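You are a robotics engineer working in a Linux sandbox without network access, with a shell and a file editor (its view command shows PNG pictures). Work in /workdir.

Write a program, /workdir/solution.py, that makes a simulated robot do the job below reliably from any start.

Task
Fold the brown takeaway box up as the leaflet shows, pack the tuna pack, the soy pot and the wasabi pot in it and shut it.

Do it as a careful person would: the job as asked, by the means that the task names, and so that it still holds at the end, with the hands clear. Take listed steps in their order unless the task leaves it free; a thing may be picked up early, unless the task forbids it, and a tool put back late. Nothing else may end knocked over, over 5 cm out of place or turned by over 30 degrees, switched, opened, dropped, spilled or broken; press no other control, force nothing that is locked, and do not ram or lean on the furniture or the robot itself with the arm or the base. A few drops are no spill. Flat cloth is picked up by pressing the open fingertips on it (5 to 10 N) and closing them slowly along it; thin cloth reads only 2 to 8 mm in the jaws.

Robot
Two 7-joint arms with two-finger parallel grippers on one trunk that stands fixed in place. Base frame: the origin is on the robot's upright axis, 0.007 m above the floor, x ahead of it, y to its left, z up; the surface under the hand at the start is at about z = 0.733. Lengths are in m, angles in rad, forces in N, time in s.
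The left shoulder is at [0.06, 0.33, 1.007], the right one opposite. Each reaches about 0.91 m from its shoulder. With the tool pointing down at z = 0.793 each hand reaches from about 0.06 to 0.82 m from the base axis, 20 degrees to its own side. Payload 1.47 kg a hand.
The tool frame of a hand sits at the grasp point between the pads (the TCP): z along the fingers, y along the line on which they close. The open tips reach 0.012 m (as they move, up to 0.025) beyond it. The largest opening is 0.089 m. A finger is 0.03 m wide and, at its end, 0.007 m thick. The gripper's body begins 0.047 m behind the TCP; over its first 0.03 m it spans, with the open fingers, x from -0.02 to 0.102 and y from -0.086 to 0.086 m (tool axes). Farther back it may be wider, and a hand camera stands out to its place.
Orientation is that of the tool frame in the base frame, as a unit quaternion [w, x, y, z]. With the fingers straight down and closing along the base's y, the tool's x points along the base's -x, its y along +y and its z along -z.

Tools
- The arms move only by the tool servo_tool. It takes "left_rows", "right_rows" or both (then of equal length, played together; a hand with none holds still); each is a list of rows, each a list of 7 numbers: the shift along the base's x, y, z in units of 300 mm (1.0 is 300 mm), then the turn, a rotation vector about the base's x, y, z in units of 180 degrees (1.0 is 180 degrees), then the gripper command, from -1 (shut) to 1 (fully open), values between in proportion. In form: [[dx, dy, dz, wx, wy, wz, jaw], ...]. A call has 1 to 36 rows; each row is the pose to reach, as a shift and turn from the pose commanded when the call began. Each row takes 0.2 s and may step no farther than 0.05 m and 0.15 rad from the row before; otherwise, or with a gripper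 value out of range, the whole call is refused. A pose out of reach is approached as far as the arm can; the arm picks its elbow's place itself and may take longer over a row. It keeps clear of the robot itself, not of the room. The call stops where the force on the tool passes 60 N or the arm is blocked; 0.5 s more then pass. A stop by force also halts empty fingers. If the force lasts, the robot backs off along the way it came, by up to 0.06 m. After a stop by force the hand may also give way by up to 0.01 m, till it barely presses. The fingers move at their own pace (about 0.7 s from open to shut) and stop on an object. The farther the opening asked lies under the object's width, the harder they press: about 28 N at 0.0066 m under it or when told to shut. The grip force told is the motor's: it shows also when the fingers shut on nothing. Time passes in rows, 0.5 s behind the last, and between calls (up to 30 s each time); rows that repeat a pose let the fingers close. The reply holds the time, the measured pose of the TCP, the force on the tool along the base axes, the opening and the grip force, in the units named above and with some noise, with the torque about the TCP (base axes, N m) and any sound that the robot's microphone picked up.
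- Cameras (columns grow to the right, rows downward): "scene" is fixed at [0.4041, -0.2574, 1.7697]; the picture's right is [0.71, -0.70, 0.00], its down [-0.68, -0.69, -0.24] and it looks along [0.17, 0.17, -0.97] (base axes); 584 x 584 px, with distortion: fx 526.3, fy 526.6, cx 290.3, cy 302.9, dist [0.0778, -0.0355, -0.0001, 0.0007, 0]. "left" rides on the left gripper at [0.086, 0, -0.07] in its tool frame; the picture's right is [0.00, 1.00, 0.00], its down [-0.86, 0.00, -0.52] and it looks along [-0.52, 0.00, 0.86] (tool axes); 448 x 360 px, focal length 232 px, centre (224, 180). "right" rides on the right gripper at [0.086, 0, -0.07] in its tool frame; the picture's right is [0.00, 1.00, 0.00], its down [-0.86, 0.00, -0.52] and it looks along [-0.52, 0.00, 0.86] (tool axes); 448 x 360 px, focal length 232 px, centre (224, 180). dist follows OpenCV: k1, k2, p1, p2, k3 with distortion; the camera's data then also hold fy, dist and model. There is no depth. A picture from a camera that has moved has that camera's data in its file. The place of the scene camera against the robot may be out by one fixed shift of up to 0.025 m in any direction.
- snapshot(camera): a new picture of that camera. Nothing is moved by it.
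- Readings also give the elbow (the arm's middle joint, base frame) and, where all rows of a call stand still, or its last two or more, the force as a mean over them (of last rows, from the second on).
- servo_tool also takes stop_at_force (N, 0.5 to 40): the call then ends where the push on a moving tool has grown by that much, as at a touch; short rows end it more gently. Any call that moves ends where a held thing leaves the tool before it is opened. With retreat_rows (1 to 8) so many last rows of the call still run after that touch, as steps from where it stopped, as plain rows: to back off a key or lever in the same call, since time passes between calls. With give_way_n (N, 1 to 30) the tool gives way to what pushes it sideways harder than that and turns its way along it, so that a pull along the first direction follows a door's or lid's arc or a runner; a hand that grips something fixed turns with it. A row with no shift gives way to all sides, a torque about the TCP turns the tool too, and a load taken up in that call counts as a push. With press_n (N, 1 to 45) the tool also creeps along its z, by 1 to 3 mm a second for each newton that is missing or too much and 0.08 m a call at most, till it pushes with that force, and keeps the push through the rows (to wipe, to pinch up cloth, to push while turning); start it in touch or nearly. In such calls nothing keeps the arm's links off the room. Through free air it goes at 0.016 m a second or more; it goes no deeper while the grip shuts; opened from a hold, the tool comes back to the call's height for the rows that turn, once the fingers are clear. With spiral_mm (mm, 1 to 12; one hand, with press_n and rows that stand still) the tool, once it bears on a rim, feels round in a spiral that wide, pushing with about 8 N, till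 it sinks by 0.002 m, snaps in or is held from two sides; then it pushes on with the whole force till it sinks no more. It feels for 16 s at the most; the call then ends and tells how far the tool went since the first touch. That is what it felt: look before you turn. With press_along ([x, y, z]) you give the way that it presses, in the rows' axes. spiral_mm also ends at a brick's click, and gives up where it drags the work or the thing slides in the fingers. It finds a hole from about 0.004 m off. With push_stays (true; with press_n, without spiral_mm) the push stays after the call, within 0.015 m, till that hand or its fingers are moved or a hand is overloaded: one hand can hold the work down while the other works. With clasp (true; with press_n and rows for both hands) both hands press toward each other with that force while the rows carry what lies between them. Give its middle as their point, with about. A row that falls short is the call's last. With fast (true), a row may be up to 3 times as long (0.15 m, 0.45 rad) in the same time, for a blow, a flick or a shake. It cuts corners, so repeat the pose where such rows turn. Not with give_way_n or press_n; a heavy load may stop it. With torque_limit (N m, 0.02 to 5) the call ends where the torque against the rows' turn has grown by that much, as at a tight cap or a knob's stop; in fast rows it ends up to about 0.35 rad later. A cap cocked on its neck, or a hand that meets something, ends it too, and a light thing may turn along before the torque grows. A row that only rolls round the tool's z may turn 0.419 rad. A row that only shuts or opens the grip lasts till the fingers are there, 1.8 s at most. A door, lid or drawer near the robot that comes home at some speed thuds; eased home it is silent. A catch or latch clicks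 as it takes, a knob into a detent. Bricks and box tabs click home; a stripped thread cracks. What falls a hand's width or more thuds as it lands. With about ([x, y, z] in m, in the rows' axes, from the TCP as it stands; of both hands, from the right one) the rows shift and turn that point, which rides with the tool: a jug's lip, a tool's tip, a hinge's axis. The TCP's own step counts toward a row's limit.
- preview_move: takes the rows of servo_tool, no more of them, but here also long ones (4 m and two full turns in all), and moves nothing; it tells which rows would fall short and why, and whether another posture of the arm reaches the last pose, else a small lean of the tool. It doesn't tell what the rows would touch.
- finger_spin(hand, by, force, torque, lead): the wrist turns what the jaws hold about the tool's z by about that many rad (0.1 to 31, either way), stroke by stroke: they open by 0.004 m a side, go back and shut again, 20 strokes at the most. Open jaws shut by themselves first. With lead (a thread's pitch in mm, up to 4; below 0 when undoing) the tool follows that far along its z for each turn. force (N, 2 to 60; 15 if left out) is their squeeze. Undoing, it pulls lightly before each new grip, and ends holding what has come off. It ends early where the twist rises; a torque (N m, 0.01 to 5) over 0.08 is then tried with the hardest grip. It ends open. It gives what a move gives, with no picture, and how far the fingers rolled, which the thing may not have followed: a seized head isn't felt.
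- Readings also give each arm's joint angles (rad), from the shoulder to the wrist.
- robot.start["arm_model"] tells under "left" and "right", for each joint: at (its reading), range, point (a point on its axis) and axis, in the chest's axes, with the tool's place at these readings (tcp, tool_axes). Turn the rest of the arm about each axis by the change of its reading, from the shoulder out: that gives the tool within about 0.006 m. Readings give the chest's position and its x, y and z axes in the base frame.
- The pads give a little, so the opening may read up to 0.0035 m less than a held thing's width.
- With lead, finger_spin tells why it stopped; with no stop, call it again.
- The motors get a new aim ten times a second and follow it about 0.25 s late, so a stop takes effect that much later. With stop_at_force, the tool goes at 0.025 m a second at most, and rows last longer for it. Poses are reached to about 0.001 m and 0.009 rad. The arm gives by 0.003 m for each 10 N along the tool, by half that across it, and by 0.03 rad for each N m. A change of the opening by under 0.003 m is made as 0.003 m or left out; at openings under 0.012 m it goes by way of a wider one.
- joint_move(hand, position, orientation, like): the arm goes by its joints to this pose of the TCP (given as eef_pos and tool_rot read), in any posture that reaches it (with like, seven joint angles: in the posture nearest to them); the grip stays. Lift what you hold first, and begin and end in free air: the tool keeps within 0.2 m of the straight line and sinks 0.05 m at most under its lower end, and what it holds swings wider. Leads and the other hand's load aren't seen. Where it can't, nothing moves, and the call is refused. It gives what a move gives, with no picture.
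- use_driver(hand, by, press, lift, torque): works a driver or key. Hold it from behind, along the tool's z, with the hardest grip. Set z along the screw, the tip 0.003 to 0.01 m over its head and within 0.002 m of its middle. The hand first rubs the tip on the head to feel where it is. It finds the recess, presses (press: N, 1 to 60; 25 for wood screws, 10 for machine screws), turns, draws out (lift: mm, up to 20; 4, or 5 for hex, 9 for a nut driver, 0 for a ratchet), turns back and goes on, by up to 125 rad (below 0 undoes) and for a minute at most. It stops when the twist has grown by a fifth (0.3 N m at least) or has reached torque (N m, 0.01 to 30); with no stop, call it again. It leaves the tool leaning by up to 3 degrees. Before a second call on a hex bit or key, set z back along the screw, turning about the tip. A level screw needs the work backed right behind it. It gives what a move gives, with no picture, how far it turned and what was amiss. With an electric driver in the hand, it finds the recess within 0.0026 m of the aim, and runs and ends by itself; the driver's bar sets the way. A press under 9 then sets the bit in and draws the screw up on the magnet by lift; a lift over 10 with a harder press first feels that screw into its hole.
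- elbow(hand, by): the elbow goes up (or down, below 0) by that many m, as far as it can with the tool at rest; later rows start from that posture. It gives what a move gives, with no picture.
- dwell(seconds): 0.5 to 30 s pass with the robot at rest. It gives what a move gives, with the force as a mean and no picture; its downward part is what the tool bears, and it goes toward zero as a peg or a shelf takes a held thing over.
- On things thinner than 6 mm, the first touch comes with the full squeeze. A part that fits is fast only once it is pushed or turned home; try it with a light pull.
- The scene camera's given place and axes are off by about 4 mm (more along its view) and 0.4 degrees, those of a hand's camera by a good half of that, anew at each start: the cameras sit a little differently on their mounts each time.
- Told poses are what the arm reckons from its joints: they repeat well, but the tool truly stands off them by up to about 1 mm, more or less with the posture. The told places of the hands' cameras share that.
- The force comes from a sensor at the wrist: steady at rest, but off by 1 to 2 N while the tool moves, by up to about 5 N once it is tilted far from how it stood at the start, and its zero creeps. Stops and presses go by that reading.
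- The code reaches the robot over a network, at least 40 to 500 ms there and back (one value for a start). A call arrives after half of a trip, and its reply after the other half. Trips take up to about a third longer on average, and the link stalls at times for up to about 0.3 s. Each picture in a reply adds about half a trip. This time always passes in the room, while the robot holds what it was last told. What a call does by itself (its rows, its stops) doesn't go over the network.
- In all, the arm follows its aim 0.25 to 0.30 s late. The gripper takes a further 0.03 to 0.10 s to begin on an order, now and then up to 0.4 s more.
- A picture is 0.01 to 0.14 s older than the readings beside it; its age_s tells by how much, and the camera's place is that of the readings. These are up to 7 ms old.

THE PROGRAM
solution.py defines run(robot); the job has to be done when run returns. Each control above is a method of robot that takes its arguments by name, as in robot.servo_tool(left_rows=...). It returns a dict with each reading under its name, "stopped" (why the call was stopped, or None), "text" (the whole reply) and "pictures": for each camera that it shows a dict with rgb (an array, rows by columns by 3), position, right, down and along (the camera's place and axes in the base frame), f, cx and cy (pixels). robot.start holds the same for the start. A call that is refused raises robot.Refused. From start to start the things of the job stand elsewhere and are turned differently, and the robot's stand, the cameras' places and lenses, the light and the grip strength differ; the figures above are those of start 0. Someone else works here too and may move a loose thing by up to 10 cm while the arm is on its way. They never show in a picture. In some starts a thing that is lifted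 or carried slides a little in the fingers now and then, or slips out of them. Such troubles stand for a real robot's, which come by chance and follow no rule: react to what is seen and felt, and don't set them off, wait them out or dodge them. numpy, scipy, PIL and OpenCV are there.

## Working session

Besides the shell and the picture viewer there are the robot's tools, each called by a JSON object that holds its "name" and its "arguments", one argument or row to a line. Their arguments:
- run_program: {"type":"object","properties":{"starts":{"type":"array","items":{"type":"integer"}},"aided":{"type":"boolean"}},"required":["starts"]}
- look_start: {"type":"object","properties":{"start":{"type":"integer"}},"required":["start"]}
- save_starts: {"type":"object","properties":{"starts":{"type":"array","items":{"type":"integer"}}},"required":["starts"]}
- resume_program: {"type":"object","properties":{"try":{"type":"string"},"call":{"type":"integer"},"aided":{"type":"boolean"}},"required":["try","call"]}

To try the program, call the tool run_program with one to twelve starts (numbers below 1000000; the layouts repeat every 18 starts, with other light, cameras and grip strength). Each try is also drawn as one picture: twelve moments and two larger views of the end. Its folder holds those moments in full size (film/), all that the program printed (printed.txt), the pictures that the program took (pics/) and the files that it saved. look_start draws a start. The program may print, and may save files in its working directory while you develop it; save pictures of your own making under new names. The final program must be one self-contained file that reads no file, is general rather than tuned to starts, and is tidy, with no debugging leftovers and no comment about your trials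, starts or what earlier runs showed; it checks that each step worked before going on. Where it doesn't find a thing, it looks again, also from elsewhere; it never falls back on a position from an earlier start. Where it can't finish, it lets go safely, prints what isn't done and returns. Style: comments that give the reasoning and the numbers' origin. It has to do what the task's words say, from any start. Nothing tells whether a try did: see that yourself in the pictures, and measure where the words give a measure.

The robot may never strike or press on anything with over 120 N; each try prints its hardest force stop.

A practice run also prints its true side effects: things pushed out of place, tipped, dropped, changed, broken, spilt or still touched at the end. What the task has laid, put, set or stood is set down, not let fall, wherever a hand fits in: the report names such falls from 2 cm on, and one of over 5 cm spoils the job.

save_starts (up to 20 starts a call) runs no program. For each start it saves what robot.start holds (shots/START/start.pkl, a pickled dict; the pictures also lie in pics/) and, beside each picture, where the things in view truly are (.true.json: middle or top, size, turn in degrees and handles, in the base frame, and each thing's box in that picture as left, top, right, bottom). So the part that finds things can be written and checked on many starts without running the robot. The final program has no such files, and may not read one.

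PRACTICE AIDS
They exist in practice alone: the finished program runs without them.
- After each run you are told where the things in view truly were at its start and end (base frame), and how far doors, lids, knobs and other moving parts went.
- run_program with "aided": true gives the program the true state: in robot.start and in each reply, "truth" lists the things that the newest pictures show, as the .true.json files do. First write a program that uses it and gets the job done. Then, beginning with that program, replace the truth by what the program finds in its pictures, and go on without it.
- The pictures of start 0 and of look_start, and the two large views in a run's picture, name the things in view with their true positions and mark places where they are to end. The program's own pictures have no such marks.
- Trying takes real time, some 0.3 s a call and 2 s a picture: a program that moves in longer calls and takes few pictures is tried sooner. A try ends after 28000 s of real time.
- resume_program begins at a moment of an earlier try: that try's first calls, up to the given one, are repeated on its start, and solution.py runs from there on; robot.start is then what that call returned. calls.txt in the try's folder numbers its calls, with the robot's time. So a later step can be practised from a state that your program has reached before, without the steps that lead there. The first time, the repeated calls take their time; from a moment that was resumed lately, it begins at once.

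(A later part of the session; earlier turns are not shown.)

```bash
cd /workdir && ls && cat mk && wc -l src/*.py
```

```text
L
L2
bak
dev
ed.py
kin.py
lay.pkl
mk
mont.py
pics
rect.py
runs
shots
solution.py
src
start0
t_cl.py
t_draw.py
t_dry.py
t_f.py
t_g.py
t_g2.py
t_g3.py
t_ik.py
t_it.py
t_lay.py
t_lid.py
t_out.py
t_out2.py
t_ov.py
t_reach.py
t_tip.py
t_v1.py
t_v2.py
t_v3.py
t_v4.py
t_v5.py
t_w.py
tab.py
tab2.py
tr.py
v
x_hold.py
#!/usr/bin/env python3
"""mk [last] [try first]: dev build; mk final: clean build"""
import sys,glob,base64,pickle
a=sys.argv[1:]
src=''.join(open(f).read() for f in sorted(glob.glob('/workdir/src/[a-y]*.py')))
if a==['final']:
    src=''.join(l for l in src.splitlines(True) if not l.rstrip().endswith('#DEV'))
else:
    last=a[0] if a else None; st=first=None
    if len(a)>1:
        first=a[2]; d=glob.glob(f'/workdir/runs/{a[1]}*')[0]; b=open(f'{d}/state_{first}.pkl','rb').read(); st=base64.b64encode(b); print(d,'call',pickle.loads(b)[0])
    src+=open('/workdir/src/z_dev.py').read()+f'STATE={st!r}\nFIRST={first!r}\nLAST={last!r}\n'
compile(src,'solution.py','exec'); open('/workdir/solution.py','w').write(src)
  218 src/a_geom.py
  258 src/b_vision.py
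  162 src/c_arms.py
  226 src/d_job.py
  407 src/e_fold.py
  171 src/f_pack.py
   65 src/g_run.py
   74 src/z_dev.py
 1581 total
```

```bash
cd /workdir && cat src/a_geom.py src/c_arms.py
```

```text
"""Fold the takeaway box, pack the tuna pack, the soy pot and the wasabi pot, and shut it.

The card springs back: a crease keeps about 0.6 of the angle it was bent to. Panels that have
to stand by themselves are therefore bent far past the upright, one hand holding the work while
the other folds. One lid wing is left springy on purpose: its friction keeps the lid shut.

Lengths are in m, angles in degrees. The box's own axes have their origin on the table under the
middle of its floor, with x to its far side, y to its front wall and z up.
"""
import re
from functools import partial
from itertools import combinations
from typing import NamedTuple

import cv2
import numpy as np
from scipy.optimize import least_squares
from scipy.spatial.transform import Rotation

X, Y, Z = np.eye(3)
HANDS = ("left", "right")
CAMERAS = HANDS + ("scene",)


class Trouble(Exception):
    """A step did not come out as it should."""


# ---------------------------------------------------------------------------------- geometry

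def sind(angle):
    return np.sin(np.radians(angle))


def cosd(angle):
    return np.cos(np.radians(angle))


def unit(v):
    return np.asarray(v, float) / np.linalg.norm(v, axis=-1, keepdims=True)


def dot(a, b):
    return np.sum(a * b, axis=-1)


def wrap(angle, period=360):
    return (angle + period / 2) % period - period / 2


def rot(axis, angle):
    return cv2.Rodrigues(unit(axis) * np.radians(angle))[0]


def raised(direction, angle):
    """A level direction turned upward."""
    return direction * cosd(angle) + Z * sind(angle)


def frame(fingers, camera):
    """Tool axes with the fingers pointing one way and the hand's camera to one side."""
    z = unit(fingers)
    x = unit(camera - z * (camera @ z))
    return np.column_stack([x, np.cross(z, x), z])


def leaning(toward, angle, camera):
    """Tool axes with the fingers down and the wrist leaning over toward a side."""
    return frame(-Z * cosd(angle) - unit(toward) * sind(angle), camera)


def tip_length(opening):
    """How far the fingertips reach past the TCP: they swing on links 55 mm long."""
    return np.sqrt(0.055 ** 2 - (opening / 2 - 0.009) ** 2) - 0.0295


class Pose(NamedTuple):
    """Place of the TCP, tool axes and opening of one hand."""
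    p: np.ndarray
    R: np.ndarray
    w: float

    def shifted(self, by):
        return self._replace(p=self.p + by)

    def opened(self, w):
        return self._replace(w=w)

    def swung(self, pivot, axis, angle):
        turn = rot(axis, angle)
        return Pose(pivot + turn @ (self.p - pivot), turn @ self.R, self.w)

    def tips(self):
        return self.p + self.R[:, 2] * tip_length(self.w)


def tips_at(point, R, w=0.0, spot=(0, 0)):
    """The pose that brings a spot of the fingertips (tool x, y from their middle) to a point."""
    return Pose(point - R @ [*spot, tip_length(w)], R, w)


# ----------------------------------------------------------------------------------- the box

# The cut of the blank, measured on pictures of it; its scale is fitted anew in each run.
CARD = 0.003
SIDE_X, END_Y, EAR_Y = 0.0865, 0.0915, 0.088      # creases round the floor, and of the ears
WALL, LID, WING_X, TUCK = 0.0512, 0.1728, 0.082, 0.042   # TUCK: depth of the wings and the flap
RIM = WALL + CARD
NEAR, FAR = -1, 1
SIDE_NAME = {NEAR: "near", FAR: "far"}


class Panel(NamedTuple):
    parent: str
    outward: np.ndarray     # across its crease, in the flat blank
    crease: float           # how far out that crease lies
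    outline: np.ndarray     # convex, counter-clockwise


def cut_blank():
    def panel(parent, outward, crease, corners):
        hull = cv2.convexHull(np.float32(corners))[:, 0]
        return Panel(parent, outward, crease, np.column_stack([hull, np.full(len(hull), CARD / 2)]))

    def strip(parent, way, y0, y1, half0, half1):
        corners = [(s * half, way * y) for s in (-1, 1) for half, y in ((half0, y0), (half1, y1))]
        return panel(parent, way * Y, y0, corners)

    top, end = END_Y + WALL, END_Y + WALL + LID
    panels = {"floor": strip("", 1, -END_Y, END_Y, SIDE_X, SIDE_X),
              "front": strip("floor", 1, END_Y, top, SIDE_X, SIDE_X),
              "top": strip("front", 1, top, 0.1494, 0.084, 0.084),
              "inner": strip("top", 1, 0.1494, 0.199, 0.084, 0.0815),
              "back": strip("floor", -1, END_Y, top, SIDE_X, SIDE_X),
              "lid": strip("back", -1, top, end, WING_X, WING_X),
              "flap": strip("lid", -1, end, end + TUCK, 0.077, 0.066)}
    ear = np.array([(0.089, EAR_Y), (0.089, 0.147), (0.125, 0.147), (0.135, 0.128), (0.135, EAR_Y)])
    wing = np.array([(WING_X, 0.149), (0.092, 0.153), (0.102, 0.162), (0.113, 0.175),
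                     (0.124, 0.194), (0.124, 0.295), (WING_X, 0.309)])
    for s, name in SIDE_NAME.items():
        corners = [(s * x, y) for x in (SIDE_X, SIDE_X + WALL) for y in (-EAR_Y, EAR_Y)]
        panels[name + " side"] = panel("floor", s * X, SIDE_X, corners)
        panels[name + " front ear"] = panel(name + " side", Y, EAR_Y, ear * (s, 1))
        panels[name + " back ear"] = panel(name + " side", -Y, EAR_Y, ear * (s, -1))
        panels[name + " wing"] = panel("lid", s * X, WING_X, wing * (s, -1))
    return panels


def sample_edges(panels, gap=0.005):
    """Points along all edges of all panels: the panel's number, the place, the edge's direction."""
    numbers, places, directions = [], [], []
    for number, panel in enumerate(panels.values()):
        for a, b in zip(panel.outline, np.roll(panel.outline, -1, axis=0)):
            count = int(np.linalg.norm(b - a) / gap)
            for t in (np.arange(count) + 0.5) / count:
                numbers.append(number)
                places.append(a + (b - a) * t)
                directions.append(unit(b - a))
    return np.array(numbers), np.array(places), np.array(directions)


PANELS = cut_blank()
EDGE_PANEL, EDGE_PLACE, EDGE_DIRECTION = sample_edges(PANELS)


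class Box(dict):
    """What is known of the box: x, y, yaw, the table's z, its scale and the angle of each crease."""

    def axes(self):
        return rot(Z, self["yaw"])

    def point(self, p):
        return [self["x"], self["y"], self["z"]] + self["scale"] * np.asarray(p, float) @ self.axes().T

    def middle(self):
        return self.point([0, 0, 0])

    def local(self, p):
        return (p - self.middle()) @ self.axes() / self["scale"]

    def apart(self, other, times=1):
        """Whether two places of the box differ by more than handling and a rough search explain."""
        return max(np.linalg.norm(self.middle() - other.middle()) / 0.016,
                   abs(self["yaw"] - other["yaw"]) / 5) > times

    def slide(self, by):
        self.update(x=self["x"] + by[0], y=self["y"] + by[1])

    def placements(self):
        """For each panel the matrix and shift that take it from the flat blank to the base frame."""
        placed = {"floor": (self["scale"] * self.axes(), self.middle())}
        for name, panel in PANELS.items():
            if panel.parent:
                M, shift = placed[panel.parent]
                fold = rot(np.cross(panel.outward, Z), self[name])
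                crease = panel.outward * panel.crease + Z * CARD / 2
                placed[name] = (M @ fold, shift + M @ (crease - fold @ crease))
        return placed

    def edges(self):
        """The edge samples in the base frame: places, directions and their panels' normals."""
        M, shift = (np.array(part)[EDGE_PANEL] for part in zip(*self.placements().values()))
        return (np.einsum("nij,nj->ni", M, EDGE_PLACE) + shift,
                np.einsum("nij,nj->ni", M, EDGE_DIRECTION), M[:, :, 2])

    def covers(self, eye, points):
        """Whether the lines of sight from the eye through the points meet card."""
        met = np.zeros(len(points), bool)
        for name, (M, shift) in self.placements().items():
            back = np.linalg.inv(M)
            origin, rays = back @ (eye - shift), (points - eye) @ back.T
            reach = (CARD / 2 - origin[2]) / (rays[:, 2] + 1e-12)
            outline = PANELS[name].outline
            inward = np.cross(Z, np.roll(outline, -1, axis=0) - outline)
            depth = (origin + reach[:, None] * rays) @ inward.T - dot(outline, inward)
            met |= (reach > 0) & (depth >= 0).all(axis=1)
        return met


# -------------------------------------------------------------------------------------- arms

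FINGER_WIDE, FINGER_THICK = 0.015, 0.007    # half a finger's width; its thickness at the tip
STIFFNESS = 1700                            # N/m by which an arm gives way, at its stiffest
SHOULDER = {"left": np.array([0.06, 0.33, 1.007]), "right": np.array([0.06, -0.33, 1.007])}


def within_reach(hand, pose):
    """Leans a hand about its fingertips toward its shoulder, as far as it takes to get there.
    By the arm's model the wrist lies 0.247 behind the TCP and 0.076 aside, and at most 0.649 from
    the shoulder; the last 0.012 of that are left unused, for a straight arm moves badly."""
    axis = np.cross(pose.R[:, 2], pose.p - SHOULDER[hand])
    for angle in np.arange(0, 25, 0.25):
        leant = pose.swung(pose.tips(), axis, angle)
        x, y, z = (leant.p - SHOULDER[hand]) @ leant.R
        if np.hypot(z - 0.247, np.hypot(x, y) - 0.076) < 0.637:
            break
    return leant


def turn_between(a, b):
    return Rotation.from_matrix(b.R @ a.R.T).as_rotvec()


def between(a, b, t):
    turn = Rotation.from_rotvec(turn_between(a, b) * t).as_matrix()
    return Pose(a.p + (b.p - a.p) * t, turn @ a.R, a.w + (b.w - a.w) * t)


def straight_rows(start, end, step, turn):
    """Rows that take both hands from one pair of poses to the next in short enough steps."""
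    count = max(max(np.linalg.norm(end[h].p - start[h].p) / step,
                    np.linalg.norm(turn_between(start[h], end[h])) / turn) for h in HANDS)
    count = max(1, int(np.ceil(count)))
    return [{h: between(start[h], end[h], (i + 1) / count) for h in HANDS} for i in range(count)]


class Arms:
    """Moves the hands through poses, and keeps track of where they are aimed and what they feel."""

    def __init__(self, robot):
        self.robot, self.reply = robot, robot.start
        self.aim = {hand: self.measured(hand) for hand in HANDS}
        self.told = dict(self.aim)      # what the robot counts rows from; a stop resets it
        self.zero = {hand: np.zeros(3) for hand in HANDS}
        self.clicks = 0

    def measured(self, hand):
        w, x, y, z = self.reply[hand + "_tool_rot"]
        return Pose(np.array(self.reply[hand + "_eef_pos"]), Rotation.from_quat([x, y, z, w]).as_matrix(),
                    self.reply[hand + "_opening"])

    def force(self, hand):
        return np.array(self.reply[hand + "_ft_force"]) - self.zero[hand]

    def tare(self, hand):
        """The force reading drifts with the hand's tilt, so it is zeroed in free air before use."""
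        self.zero[hand] = np.array(self.reply[hand + "_ft_force"])

    def relaxed(self, hand):
        """Where the hand truly is, without the push that its aim adds."""
        return self.measured(hand).opened(self.aim[hand].w)

    def move(self, ways, step=0.04, turn=0.13, rest=0.0, touch=None):
        """Takes each hand in `ways` through its poses, leg by leg together, and rests there for
        some seconds. A hand without poses keeps its aim, and so its push. With `touch` (N) the
        move ends at a touch, and tells whether there was one."""
        moving = list(ways)
        ways = {h: [way] if isinstance(way, Pose) else list(way) for h, way in {**self.aim, **ways}.items()}
        rows = [self.aim]
        for leg in range(max(map(len, ways.values()))):
            end = {hand: within_reach(hand, way[min(leg, len(way) - 1)]) for hand, way in ways.items()}
            rows += straight_rows(rows[-1], end, step, turn)
        rows = rows[1:] + rows[-1:] * round(rest / 0.2)
        while rows:
            rows = straight_rows(self.told, rows[0], 0.049, 0.149) + rows[1:]
            done, stopped = self.play(rows[:36], touch)
            if "as much as was asked" in stopped:
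                self.aim.update({hand: self.told[hand] for hand in moving})
                return True
            if stopped and "held thing" not in stopped:     # the steps check their grips themselves
                self.aim = dict(self.told)
                raise Trouble(stopped)
            rows = rows[done:]
            if stopped:     # the stop has taken all push away: it is built up again first
                rows = [self.aim] * 3 + rows
        return False

    def play(self, rows, touch):
        """One call of the servo tool; gives how many rows ran and why it stopped."""
        arguments = {"stop_at_force": touch} if touch else {}
        for hand, told in self.told.items():
            arguments[hand + "_rows"] = [
                np.r_[(row[hand].p - told.p) / 0.3, turn_between(told, row[hand]) / np.pi,
                      np.clip(row[hand].w / 0.0445 - 1, -1, 1)].tolist() for row in rows]
        self.reply = self.robot.servo_tool(**arguments)
        text, stopped = self.reply["text"], self.reply["stopped"] or ""
        self.clicks += sum(line.count("click") for line in text.splitlines() if line.startswith("heard"))
        short = "".join(re.findall(r".*out of reach.*", text))
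        row = re.search(r"row (\d+)", stopped + short)
        done = int(row.group(1)) if row else len(rows)
        self.aim = dict(rows[done - 1])
        self.told = {hand: self.relaxed(hand) if stopped or hand + " hand" in short else self.aim[hand]
                     for hand in HANDS}
        return done, stopped + short

    def go(self, hand, way, **how):
        return self.move({hand: way}, **how)

    def rise(self, hand, by, **how):
        self.go(hand, self.relaxed(hand).shifted(by * Z), **how)

    def grip(self, hand, w):
        """Sets the opening, and gives the one that the fingers reach."""
        self.go(hand, self.aim[hand].opened(w), rest=0.8)
        return self.measured(hand).w

    def squeeze(self, hand, force):
        """Squeezes for a moment harder than a plain grip does, and gives the opening afterwards.
        The only tool that sets the squeeze also rolls the wrist; the least roll is asked and undone."""
        self.reply = self.robot.finger_spin(hand=hand, by=-0.1, force=force)
        self.told = {either: self.measured(either) for either in HANDS}
        return self.grip(hand, 0)

    def push(self, forces):
        """Aims hands that are in touch so much deeper that they push with these forces."""
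        for _ in range(2):
            self.move({hand: self.aim[hand].shifted((wanted + self.force(hand)) / STIFFNESS)
                       for hand, wanted in forces.items()}, step=0.005, rest=0.4)

    def touch_down(self, hand, pose, above=0.015):
        """Lowers the hand onto what should be at this pose; gives how much higher it was met."""
        self.go(hand, pose.shifted(above * Z), rest=0.4)
        self.tare(hand)
        while self.go(hand, pose.shifted(-max(0.01, 0.8 * above) * Z), step=0.0015, touch=2):
            height = self.measured(hand).p[2] - pose.p[2]
            # The force is unsteady in motion; a true touch still shows at rest, a little deeper.
            self.go(hand, pose.shifted((height - 0.0012) * Z), rest=0.2)
            if self.force(hand)[2] > 1:
                return height
        raise Trouble(f"the {hand} hand met nothing where it was to touch down")

    def press(self, hand, pose, force=20, above=0.015):
        self.touch_down(hand, pose, above)
        self.push({hand: -force * Z})

    def unwind(self, hand, pose):
        """Goes to a pose in the plain posture, elbow up and no twist in the arm, from which all
        the later moves stay inside the joints' ranges."""
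        pose, side = within_reach(hand, pose), 1 if hand == "right" else -1
        dx, dy, _ = pose.p - SHOULDER[hand]
        heading = np.arctan2(dy, dx)
        roll = wrap(np.arctan2(pose.R[1, 0], pose.R[0, 0]) - heading, 2 * np.pi)
        self.reply = self.robot.joint_move(
            hand=hand, position=pose.p.tolist(),
            orientation=np.roll(Rotation.from_matrix(pose.R).as_quat(), 1).tolist(),
            like=np.array([side * heading, 0.2, 0, 1.9, 0, 1.0, -side * roll]).tolist())
        self.aim[hand] = self.told[hand] = self.relaxed(hand)
        if self.reply["stopped"]:
            raise Trouble(self.reply["stopped"])
```

```bash
cd /workdir && cat src/d_job.py src/g_run.py src/z_dev.py
```

```text
# --------------------------------------------------------------------------------------- job

TABLE_GUESS = 0.74          # the table's height as told, till it has been seen and touched
CAMERA_ON_HAND = np.array([0.086, 0, -0.07])
TIP_GIVE = 0.0007           # how far the fingertips give before a touch is felt
TRAY_FLOOR = 0.004
GRIP_HEIGHT = 0.0065        # fingertips this high clear the tray's rim, and their joints the next pot
SURVEY_EYES = {"left": np.array([0.58, 0.17, 0]), "right": np.array([0.56, -0.3, 0])}

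# How the hands stand at the box. The left one works from the front and the right one from the
# lid's end, leaning apart so that both fit over it.
LEFT_HOLDING = leaning(Y, 45, -Y)
LEFT_FOLDING = leaning(Y, 22, X)
LEFT_UPRIGHT = leaning(Y, 0, X)
RIGHT_HOLDING = leaning(-Y, 20, -Y)
RIGHT_FOLDING = leaning(-Y, 10, -Y)
RIGHT_UPRIGHT = leaning(-Y, 0, -Y)

# Where the goods go: a finger's room between them, and clear of where the wings and the flap come down.
SPOTS = {TUNA: (-0.034, -0.003), SOY: (0.036, -0.035), WASABI: (0.036, 0.029)}


def looking_down(eye, heading):
    """The pose that puts a hand's camera at a point, on the given side of the hand; the lean
    takes up most of the camera's slant."""
    camera = rot(Z, heading) @ X
    R = leaning(-camera, 20, camera)
    return Pose(eye - R @ CAMERA_ON_HAND, R, 0.0)


class Job:
    def __init__(self, robot):
        self.robot, self.arms = robot, Arms(robot)
        self.mounts = {camera: np.zeros(6) for camera in MOUNT_PLAY}
        self.box = Box(dict.fromkeys(PANELS, 0.0), x=0.55, y=-0.1, z=TABLE_GUESS, yaw=0.0, scale=1.0)
        self.creases = {}       # crease: the angle it should rest at, and how far that may be out
        self.cameras = HANDS    # the scene camera is too far out to measure with till it is calibrated
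        self.grey = None        # the table's colour in the left hand's camera
        self.front = None       # the table's front edge
        self.tray_y = None      # how far the tray reaches toward the box
        self.goods = {}         # where each of the goods was last seen

    def at(self, point, R, w=0.0, spot=(0, 0)):
        """A pose of the fingertips, given in the box's axes."""
        return tips_at(self.box.point(point), self.box.axes() @ R, w, spot)

    def way(self, direction):
        return self.box.axes() @ direction

    def over(self, place, height):
        return np.array([*place[:2], self.box["z"] + height])

    # ---------------------------------------------------------------------------- looking

    def look(self, cameras):
        return [View(camera, self.robot.snapshot(camera=camera)["pictures"][camera], self.mounts)
                for camera in cameras]

    def overlooking(self, height, left_heading, right_heading):
        return {"left": looking_down(self.box.point([0, 0.13, height]), left_heading),
                "right": looking_down(self.box.point([0, -0.26, height]), right_heading)}

    def expect(self, angle, play, *creases):
        """Notes where creases should rest now, for the next look to start from."""
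        self.creases.update(dict.fromkeys(creases, (angle, play)))
        self.box.update(dict.fromkeys(creases, angle))

    def locate(self, strict=True):
        """Finds the box anew, also after someone has moved it. If `strict`, that ends the step,
        for the hands then stand at the wrong places."""
        views, was = self.look(self.cameras), Box(self.box)
        self.box.update({name: angle for name, (angle, _) in self.creases.items()})
        dev.keep(self, views)  #DEV
        play = {"x": 0.02, "y": 0.02, "yaw": 5, **{name: p for name, (_, p) in self.creases.items()}}
        search_box(self.box, views, 0.12, 30)
        search_box(self.box, views, 0.04, 10)
        fitting = fit_box(self.box, views, play)
        dev.located(self, fitting)  #DEV
        if fitting < WELL_SEEN:
            self.box.update(was)
            raise Trouble("the box cannot be made out")
        if strict and self.box.apart(was):
            raise Trouble("the box is not where it was")
        return views

    def folded(self, angle, play, name):
        """Looks whether a panel that was to come to this angle has truly left its place."""
        before = self.box[name]
        self.expect(angle, play, name)
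        if shows_at(self.box, self.locate(), name, before):
            self.expect(before, 15, name)
            return False
        return True

    def survey(self):
        """Finds the blank, the goods and the table's edge, and from them the place to work at."""
        for shift in ([0, 0, 0], [-0.1, 0.08, 0], [0.06, -0.1, 0]):
            poses = {hand: looking_down(self.over(eye + shift, 0.43), 0) for hand, eye in SURVEY_EYES.items()}
            for hand in HANDS:
                self.arms.unwind(hand, poses[hand])
            self.arms.move(poses, rest=0.6)
            views, blank = self.look(CAMERAS), Box(self.box)
            search_box(blank, views[:2], 0.3, 180)
            fitting = fit_box(blank, views[:2], {"x": 0.02, "y": 0.02, "z": 0.02, "yaw": 5})
            if fitting >= WELL_SEEN:
                break
        else:
            raise Trouble("the flat box is not to be seen")
        self.box.update(blank, yaw=wrap(blank["yaw"]))
        dev.located(self, fitting)  #DEV
        self.align_scene(views[2:])
        self.front = table_front(views, self.box["z"])
        self.grey = table_grey(views[0])
        self.note_goods(views[0], SURVEY_EYES["left"], 0.3)
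        # The goods lie in a row on a tray that reaches about 0.085 m to either side of them and
        # 0.055 m beyond.
        ends = [(self.goods.get(name) or self.seek(name)).middle for name in (TUNA, WASABI)]
        row = unit(ends[1] - ends[0])
        self.tray_y = min(end[1] for end in ends) - 0.055 * abs(row[1]) - 0.085 * abs(row[0])
        dev.say("front", np.array(self.front), "tray", self.tray_y)  #DEV

    def align_scene(self, views):
        """Takes out the scene camera's fixed shift roughly, by where it shows the blank."""
        seen = Box(self.box)
        search_box(seen, views, 0.04, 0)
        self.mounts["scene"][:3] += views[0].axes @ (self.box.middle() - seen.middle())

    def calibrate(self):
        """Seen from two heights and two sides, the flat blank shows how the cameras truly sit."""
        if self.box.apart(self.work_place(), 2):
            self.place_blank()
        views = []
        for stand in ((0.3, -45, 0), (0.2, 10, 60), (0.2, -100, -90)):
            self.arms.move(self.overlooking(*stand), rest=0.6)
            views += self.look(CAMERAS)
            self.check_unmoved(views[-3:])
        dev.keep(self, views)  #DEV
        self.align_scene(views[2::3])
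        fit_box(self.box, views, {"x": 0.02, "y": 0.02, "z": 0.0005, "yaw": 5, "scale": 0.02}, calibrate=True)
        self.cameras = CAMERAS
        dev.located(self, 0)  #DEV
        dev.say(self.box["scale"], {k: np.round(v * 1000, 1) for k, v in self.mounts.items()})  #DEV

    def check_unmoved(self, views):
        """A quick look whether someone has moved the blank while the arms were on their way."""
        seen = Box(self.box)
        search_box(seen, views, 0.12, 30)
        if seen.apart(self.box):
            self.box.update(seen)
            raise Trouble("the box is not where it was")

    # --------------------------------------------------------------------- the work place

    def work_place(self):
        """The box as it should stand: square to the robot, and as near to where both arms are at
        ease as the tray, the table's edge and the leaflets behind allow. The flat blank needs more
        room, also for the right arm to get between it and the trunk."""
        x, to_tray, to_edge = (0.465, 0.125, 0.105) if self.box["front"] > 80 else (0.5, 0.23, 0.135)
        y = min(-0.145, self.tray_y - to_tray)
        edge = self.front[0] + self.front[1] * y
        return Box(self.box, x=np.clip(x, edge + to_edge, edge + 0.255), y=y, yaw=0.0)

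    def place_blank(self):
        """Slides the blank square to the robot and clear of the tray, where both arms reach it.
        A fingertip in each of two opposite notches cages it, however slippery it is."""
        arms, box = self.arms, self.box
        start, goal = (np.array([b["x"], b["y"], b["yaw"]]) for b in (box, self.work_place()))
        # For each hand: the notch, a spot on the card beside it, the way out of it, the tool's axes.
        notches = {"left": ([-0.0855, 0.163, 0], [-0.09, 0.115, CARD], [-0.007, 0.004, 0], leaning(-X, 0, -Y)),
                   "right": ([0.115, -0.163, 0], [0.11, -0.115, CARD], [0.014, -0.008, 0], leaning(-X, 14, -Y))}
        spots = {"left": (0, -FINGER_THICK), "right": (0, FINGER_THICK)}
        cards = {hand: self.at(card, R, 0, spots[hand]) for hand, (_, card, _, R) in notches.items()}
        arms.move({hand: card.shifted(0.05 * Z) for hand, card in cards.items()}, rest=0.4)
        self.check_unmoved(self.look(CAMERAS))
        heights = {hand: arms.touch_down(hand, card, 0.02) for hand, card in cards.items()}
        dev.log("touch", "both", np.array(list(heights.values())) * 1000)  #DEV
        ways = {}
        for hand, (notch, _, out, R) in notches.items():
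            # The tips are rounded, and ride up on the card unless they bear on the table.
            seated = self.at(notch, R, 0, spots[hand]).shifted((heights[hand] - 0.0015) * Z)
            beside = seated.shifted(self.way(out))
            # Skimming over the card, they pass lower than the tray's rim and cannot land on it.
            ways[hand] = [cards[hand].shifted((heights[hand] + 0.0025) * Z)] * 3
            ways[hand] += [beside.shifted((CARD + 0.004) * Z)] * 2 + [beside] * 2 + [seated]
        arms.move(ways, step=0.007, rest=0.4)
        dev.log("caged", "both")  #DEV
        if any(arms.measured(hand).p[2] > arms.aim[hand].p[2] + 0.0055 for hand in HANDS):
            raise Trouble("a finger did not get down into its notch")
        box["z"] += heights["left"] + TIP_GIVE
        ways = {hand: [] for hand in HANDS}
        for t in np.linspace(0, 1, 9)[1:]:
            x, y, yaw = start + (goal - start) * t
            # The front corners are drawn back from the tray first, and then kept off it.
            over = y + 0.2 * cosd(yaw) + 0.1 * abs(sind(yaw)) - (self.tray_y - 0.02)
            y -= max(over, 0) * min(1, 3 * t)
            for hand in HANDS:
                turned = arms.aim[hand].swung(box.middle(), Z, yaw - start[2])
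                ways[hand].append(turned.shifted([x - start[0], y - start[1], 0]))
        arms.move(ways, step=0.012, rest=0.4)
        dev.log("dragged", "both")  #DEV
        arms.move({hand: arms.relaxed(hand).shifted(0.01 * Z) for hand in HANDS}, step=0.008)
        box.update(self.work_place())
        arms.move(self.overlooking(0.3, -45, 0), rest=0.6)
        self.locate()

    def draw_box(self, grip):
        """The left hand, which has the box by a wall, slides it to the work place."""
        goal = self.work_place()
        shift = goal.middle() - self.box.middle()
        self.arms.move({"left": grip.swung(self.box.middle(), Z, -self.box["yaw"]).shifted(shift),
                        "right": self.arms.aim["right"].shifted(shift)}, step=0.012, rest=0.4)
        self.box.update(goal)

    def fetch_box(self):
        """Brings back an open box that has strayed from the work place, if it offers a hold."""
        if self.box["near side"] < 8:
            self.place_blank()
        elif self.box["near side"] > 60 and self.box["lid"] < 45:
            down, up = (self.at([-SIDE_X, 0.02, z], leaning(Y, 20, -Y), 0.04) for z in (0.03, 0.12))
            self.arms.go("left", [up, up, down], step=0.02)
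            self.draw_box(self.pinch("left", "near side"))
            self.arms.grip("left", 0.04)
            self.arms.rise("left", 0.1)
            self.locate()


    # ------------------------------------------------------------------------- recovering

    def let_go(self):
        """Takes both hands off the work, setting down first what the left one carries."""
        arms = self.arms
        arms.move({hand: arms.relaxed(hand) for hand in HANDS}, step=0.01)
        if self.carrying() and arms.force("left")[2] < 1:
            height = arms.aim["left"].tips()[2] - self.box["z"]
            arms.rise("left", -height, step=0.004, touch=3)
        for hand in HANDS:
            if arms.measured(hand).w > arms.aim[hand].w + 0.001:
                arms.grip(hand, arms.measured(hand).w + 0.015)
        back = {hand: pose.shifted(-0.05 * pose.R[:, 2]) for hand, pose in arms.aim.items()}
        arms.move({hand: [pose, pose.shifted(max(self.box["z"] + 0.24 - pose.p[2], 0) * Z)]
                   for hand, pose in back.items()}, step=0.02)

    def recover(self):
        """Stands back, finds the box anew and brings it to the work place if it has strayed."""
        self.let_go()
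        if self.tray_y is not None:
            for hand, pose in self.overlooking(0.36, -45, -45).items():
                self.arms.unwind(hand, pose)
            self.locate(strict=False)
            if self.box.apart(self.work_place(), 2) and self.cameras == CAMERAS:
                self.fetch_box()

    def attempt(self, step):
        """Tries a step a few times, each time from a fresh look; gives whether it worked."""
        for _ in range(4):
            try:
                step()
                return True
            except (Trouble, self.robot.Refused) as trouble:
                print("Trouble:", trouble)
                dev.log(f"TROUBLE {trouble}", "both"); self.look(CAMERAS)  #DEV
            try:
                self.recover()
            except (Trouble, self.robot.Refused) as trouble:
                print("Trouble in standing back:", trouble)
                dev.log(f"TROUBLE2 {trouble}", "both")  #DEV
        return False


def run(robot):
    job = Job(robot)
    job = dev.begin(robot)  #DEV
    plan = {
        "laying the flat box ready": [job.survey, job.place_blank, job.calibrate],
        "folding the sides up": [job.fold_near_side, job.fold_far_side],
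        "folding the ears in": [job.fold_back_ears, job.fold_front_ears],
        "raising and locking the front wall":
            [job.crease_front, job.right_sides, job.raise_front, job.lock_front, job.seat_tabs],
        "folding the back wall, the wings and the flap":
            [job.bring_box_near, job.refold_back_ears, job.crease_lid, job.fold_wing_and_flap],
        **{"packing the " + name: [partial(job.pack, name)] for name in GOODS},
        "shutting the lid": [job.tuck_lid, job.check_lid]}
    for number, steps in enumerate(plan.values()):
        steps = (s for s in steps if dev.stage(job, s))  #DEV
        if not all(job.attempt(step) for step in steps):
            print("Not done:", "; ".join(list(plan)[number:]))
            dev.stage(job, 'failed')  #DEV
            return
    print("The box is folded, packed and shut.")
    dev.stage(job, 'end')  #DEV

import pickle, base64, traceback
np.set_printoptions(precision=4, suppress=True, linewidth=220)
class Spy:
    def __init__(s, r): s.r = r; s.start = r.start; s.Refused = r.Refused; dev.note(r.start)
    def __getattr__(s, k):
        f = getattr(s.r, k)
        def g(**a):
            dev.n += 1
            try: rep = f(**a)
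            except s.Refused as e: dev.say('   REFUSED', k, str(e)[:300]); raise
            dev.note(rep)
            if k not in ('snapshot', 'preview_move'):
                odd = [l[:200] for l in rep['text'].split('\n') if not l.startswith(('t:', 'stops so far', 'left_', 'right_', 'chest', 'left joints allow', 'right joints allow')) and 'as much as was asked' not in l]
                if odd: dev.say('   !', dev.n, odd)
                if any('out of reach' in l for l in odd): dev.say({h: rep[h + '_joint angles'] for h in HANDS})
                dev.trace.append((dev.n, {k: v for k, v in rep.items() if k.startswith(('left_', 'right_')) or k == 't'}, dev.ang()))
            return rep
        return g
SHORT = {'left side': 'far side', 'right side': 'near side', 'left front ear': 'far front ear', 'right front ear': 'near front ear', 'left back ear': 'far back ear', 'right back ear': 'near back ear', 'front wall': 'front', 'wall top': 'top', 'inner wall': 'inner', 'back wall': 'back', 'lid': 'lid', 'lid flap': 'flap', 'left lid wing': 'far wing', 'right lid wing': 'near wing'}
def abbr(k): return ''.join(w[0] for w in k.split()) if ' ' in k else k[:3]
class dev:
    n = 0; misfit = {}; T = {}; LOG = open('log.txt', 'w'); trace = []; told = {}
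    def say(*a): print(*a, file=dev.LOG, flush=True)
    def note(rep):
        for t in dev.T.values(): t['old'] = True
        for t in rep.get('truth', []):
            k = t['name'].replace('brown takeaway box ', ''); dev.T[SHORT.get(k, k)] = dict(t)
    def ang(): return {k: t['now'] for k, t in sorted(dev.T.items()) if 'now' in t}
    def changes():
        out = []
        for k, v in dev.ang().items():
            if abs(v - dev.told.get(k, 0)) >= 1.5: out.append(f'{abbr(k)}={v:.0f}'); dev.told[k] = v
        return ' '.join(out)
    def off():
        b = dev.T.get('brown takeaway box'); B = dev.job.box
        if not b: return ''
        e = B.local(np.array(b['centre'])) * 1000
        return f"box{'~' if b.get('old') else ''}({e[0]:.1f},{e[1]:.1f},{e[2]-1.5:.1f},{wrap(b['yaw']-180-B['yaw']):.1f}" + (f",tilt {b['tilt']})" if b.get('tilt') else ')')
    def log(tag, hand=None, *more):
        A = dev.job.arms; s = ''
        for h in (HANDS if hand == 'both' else [hand] if hand else []):
            e = (A.measured(h).p - A.aim[h].p) * 1000; F = A.force(h)
            s += f" {h[0].upper()} e({e[0]:.0f},{e[1]:.0f},{e[2]:.0f}) F({F[0]:.1f},{F[1]:.1f},{F[2]:.1f}) w{A.measured(h).w*1000:.1f}"
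        dev.say(f'{dev.n} {tag}{s}', dev.off(), dev.changes(), *more)
    def fit(views, matches, result):
        k = np.cumsum([0] + [len(m[0]) for m in matches])
        dev.q = ' '.join(f'{v.camera[0]}{(np.abs(result.fun[a:b]) < 1.5).sum()}/{b - a}' for v, a, b in zip(views, k, k[1:]))
    def keep(job, views):
        pickle.dump((dict(job.box), dict(job.creases), {k: v.copy() for k, v in job.mounts.items()}, [(v.camera, v.picture) for v in views], dev.T, job.grey), open(f'look{dev.n:03d}.pkl', 'wb'))
    def located(job, q):
        B = job.box; doubt = dev.doubt; dev.q = f'q{q:.2f}'
        dev.say(f"{dev.n}  LOC ({B['x']:.3f},{B['y']:.3f},{B['yaw']:.1f})", dev.off(), dev.q, *([f"+-({doubt['x']*1000:.1f},{doubt['y']*1000:.1f},{doubt['yaw']:.2f})"] + [f"{abbr(k)}:{B[k]:.0f}/{dev.ang().get(k, -99):.0f}" for k in job.creases if k in doubt and doubt[k] < 1.5 and job.creases[k][1] > 3] if doubt else []))
    def goods(found):
        for k, g in found.items():
            t = dev.T.get(k)
            dev.say('   ', k, g.middle[:2], np.round([g.length * 1000, g.width * 1000], 1), *([np.round((g.middle - t['centre']) * 1000, 1), t['size'], round(wrap(np.degrees(np.arctan2(g.along[1], g.along[0])) - t['yaw'], 180), 1) if k == TUNA else ''] if t else []))
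    def begin(robot):
        job = dev.job = Job(Spy(robot)); dev.on = STATE is None
        if STATE:
            dev.n, d, a, dev.T = pickle.loads(base64.b64decode(STATE))
            job.box = Box(d.pop('box')); job.goods = {k: Thing(*v) for k, v in d.pop('goods').items()}; job.__dict__.update(d)
            job.arms.aim = {h: Pose(*v) for h, v in a[0].items()}; job.arms.zero = a[1]; job.arms.told = {h: Pose(*v) for h, v in a[-1 if len(a) > 2 else 0].items()}
        return job
    def stage(job, name):
        if not isinstance(name, str): name = getattr(name, '__name__', None) or name.args[0].split()[0]
        if name == FIRST: dev.on = True
        if not dev.on: return False
        d = {k: v for k, v in job.__dict__.items() if k not in ('robot', 'arms')}; d['box'] = dict(job.box); d['goods'] = {k: tuple(v) for k, v in d.get('goods', {}).items()}
        pickle.dump((dev.n, d, ({h: tuple(p) for h, p in job.arms.aim.items()}, job.arms.zero, {h: tuple(p) for h, p in job.arms.told.items()}), dev.T), open(f'state_{name}.pkl', 'wb'))
        pickle.dump(dev.trace, open('trace.pkl', 'wb'))
        dev.say(f"== {name} call {dev.n} t {job.arms.reply['t']}", dev.off(), ' '.join(f'{abbr(k)}={v:.0f}' for k, v in dev.ang().items() if abs(v) > 1.5))
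        if name == LAST: dev.on = False
        return dev.on
```

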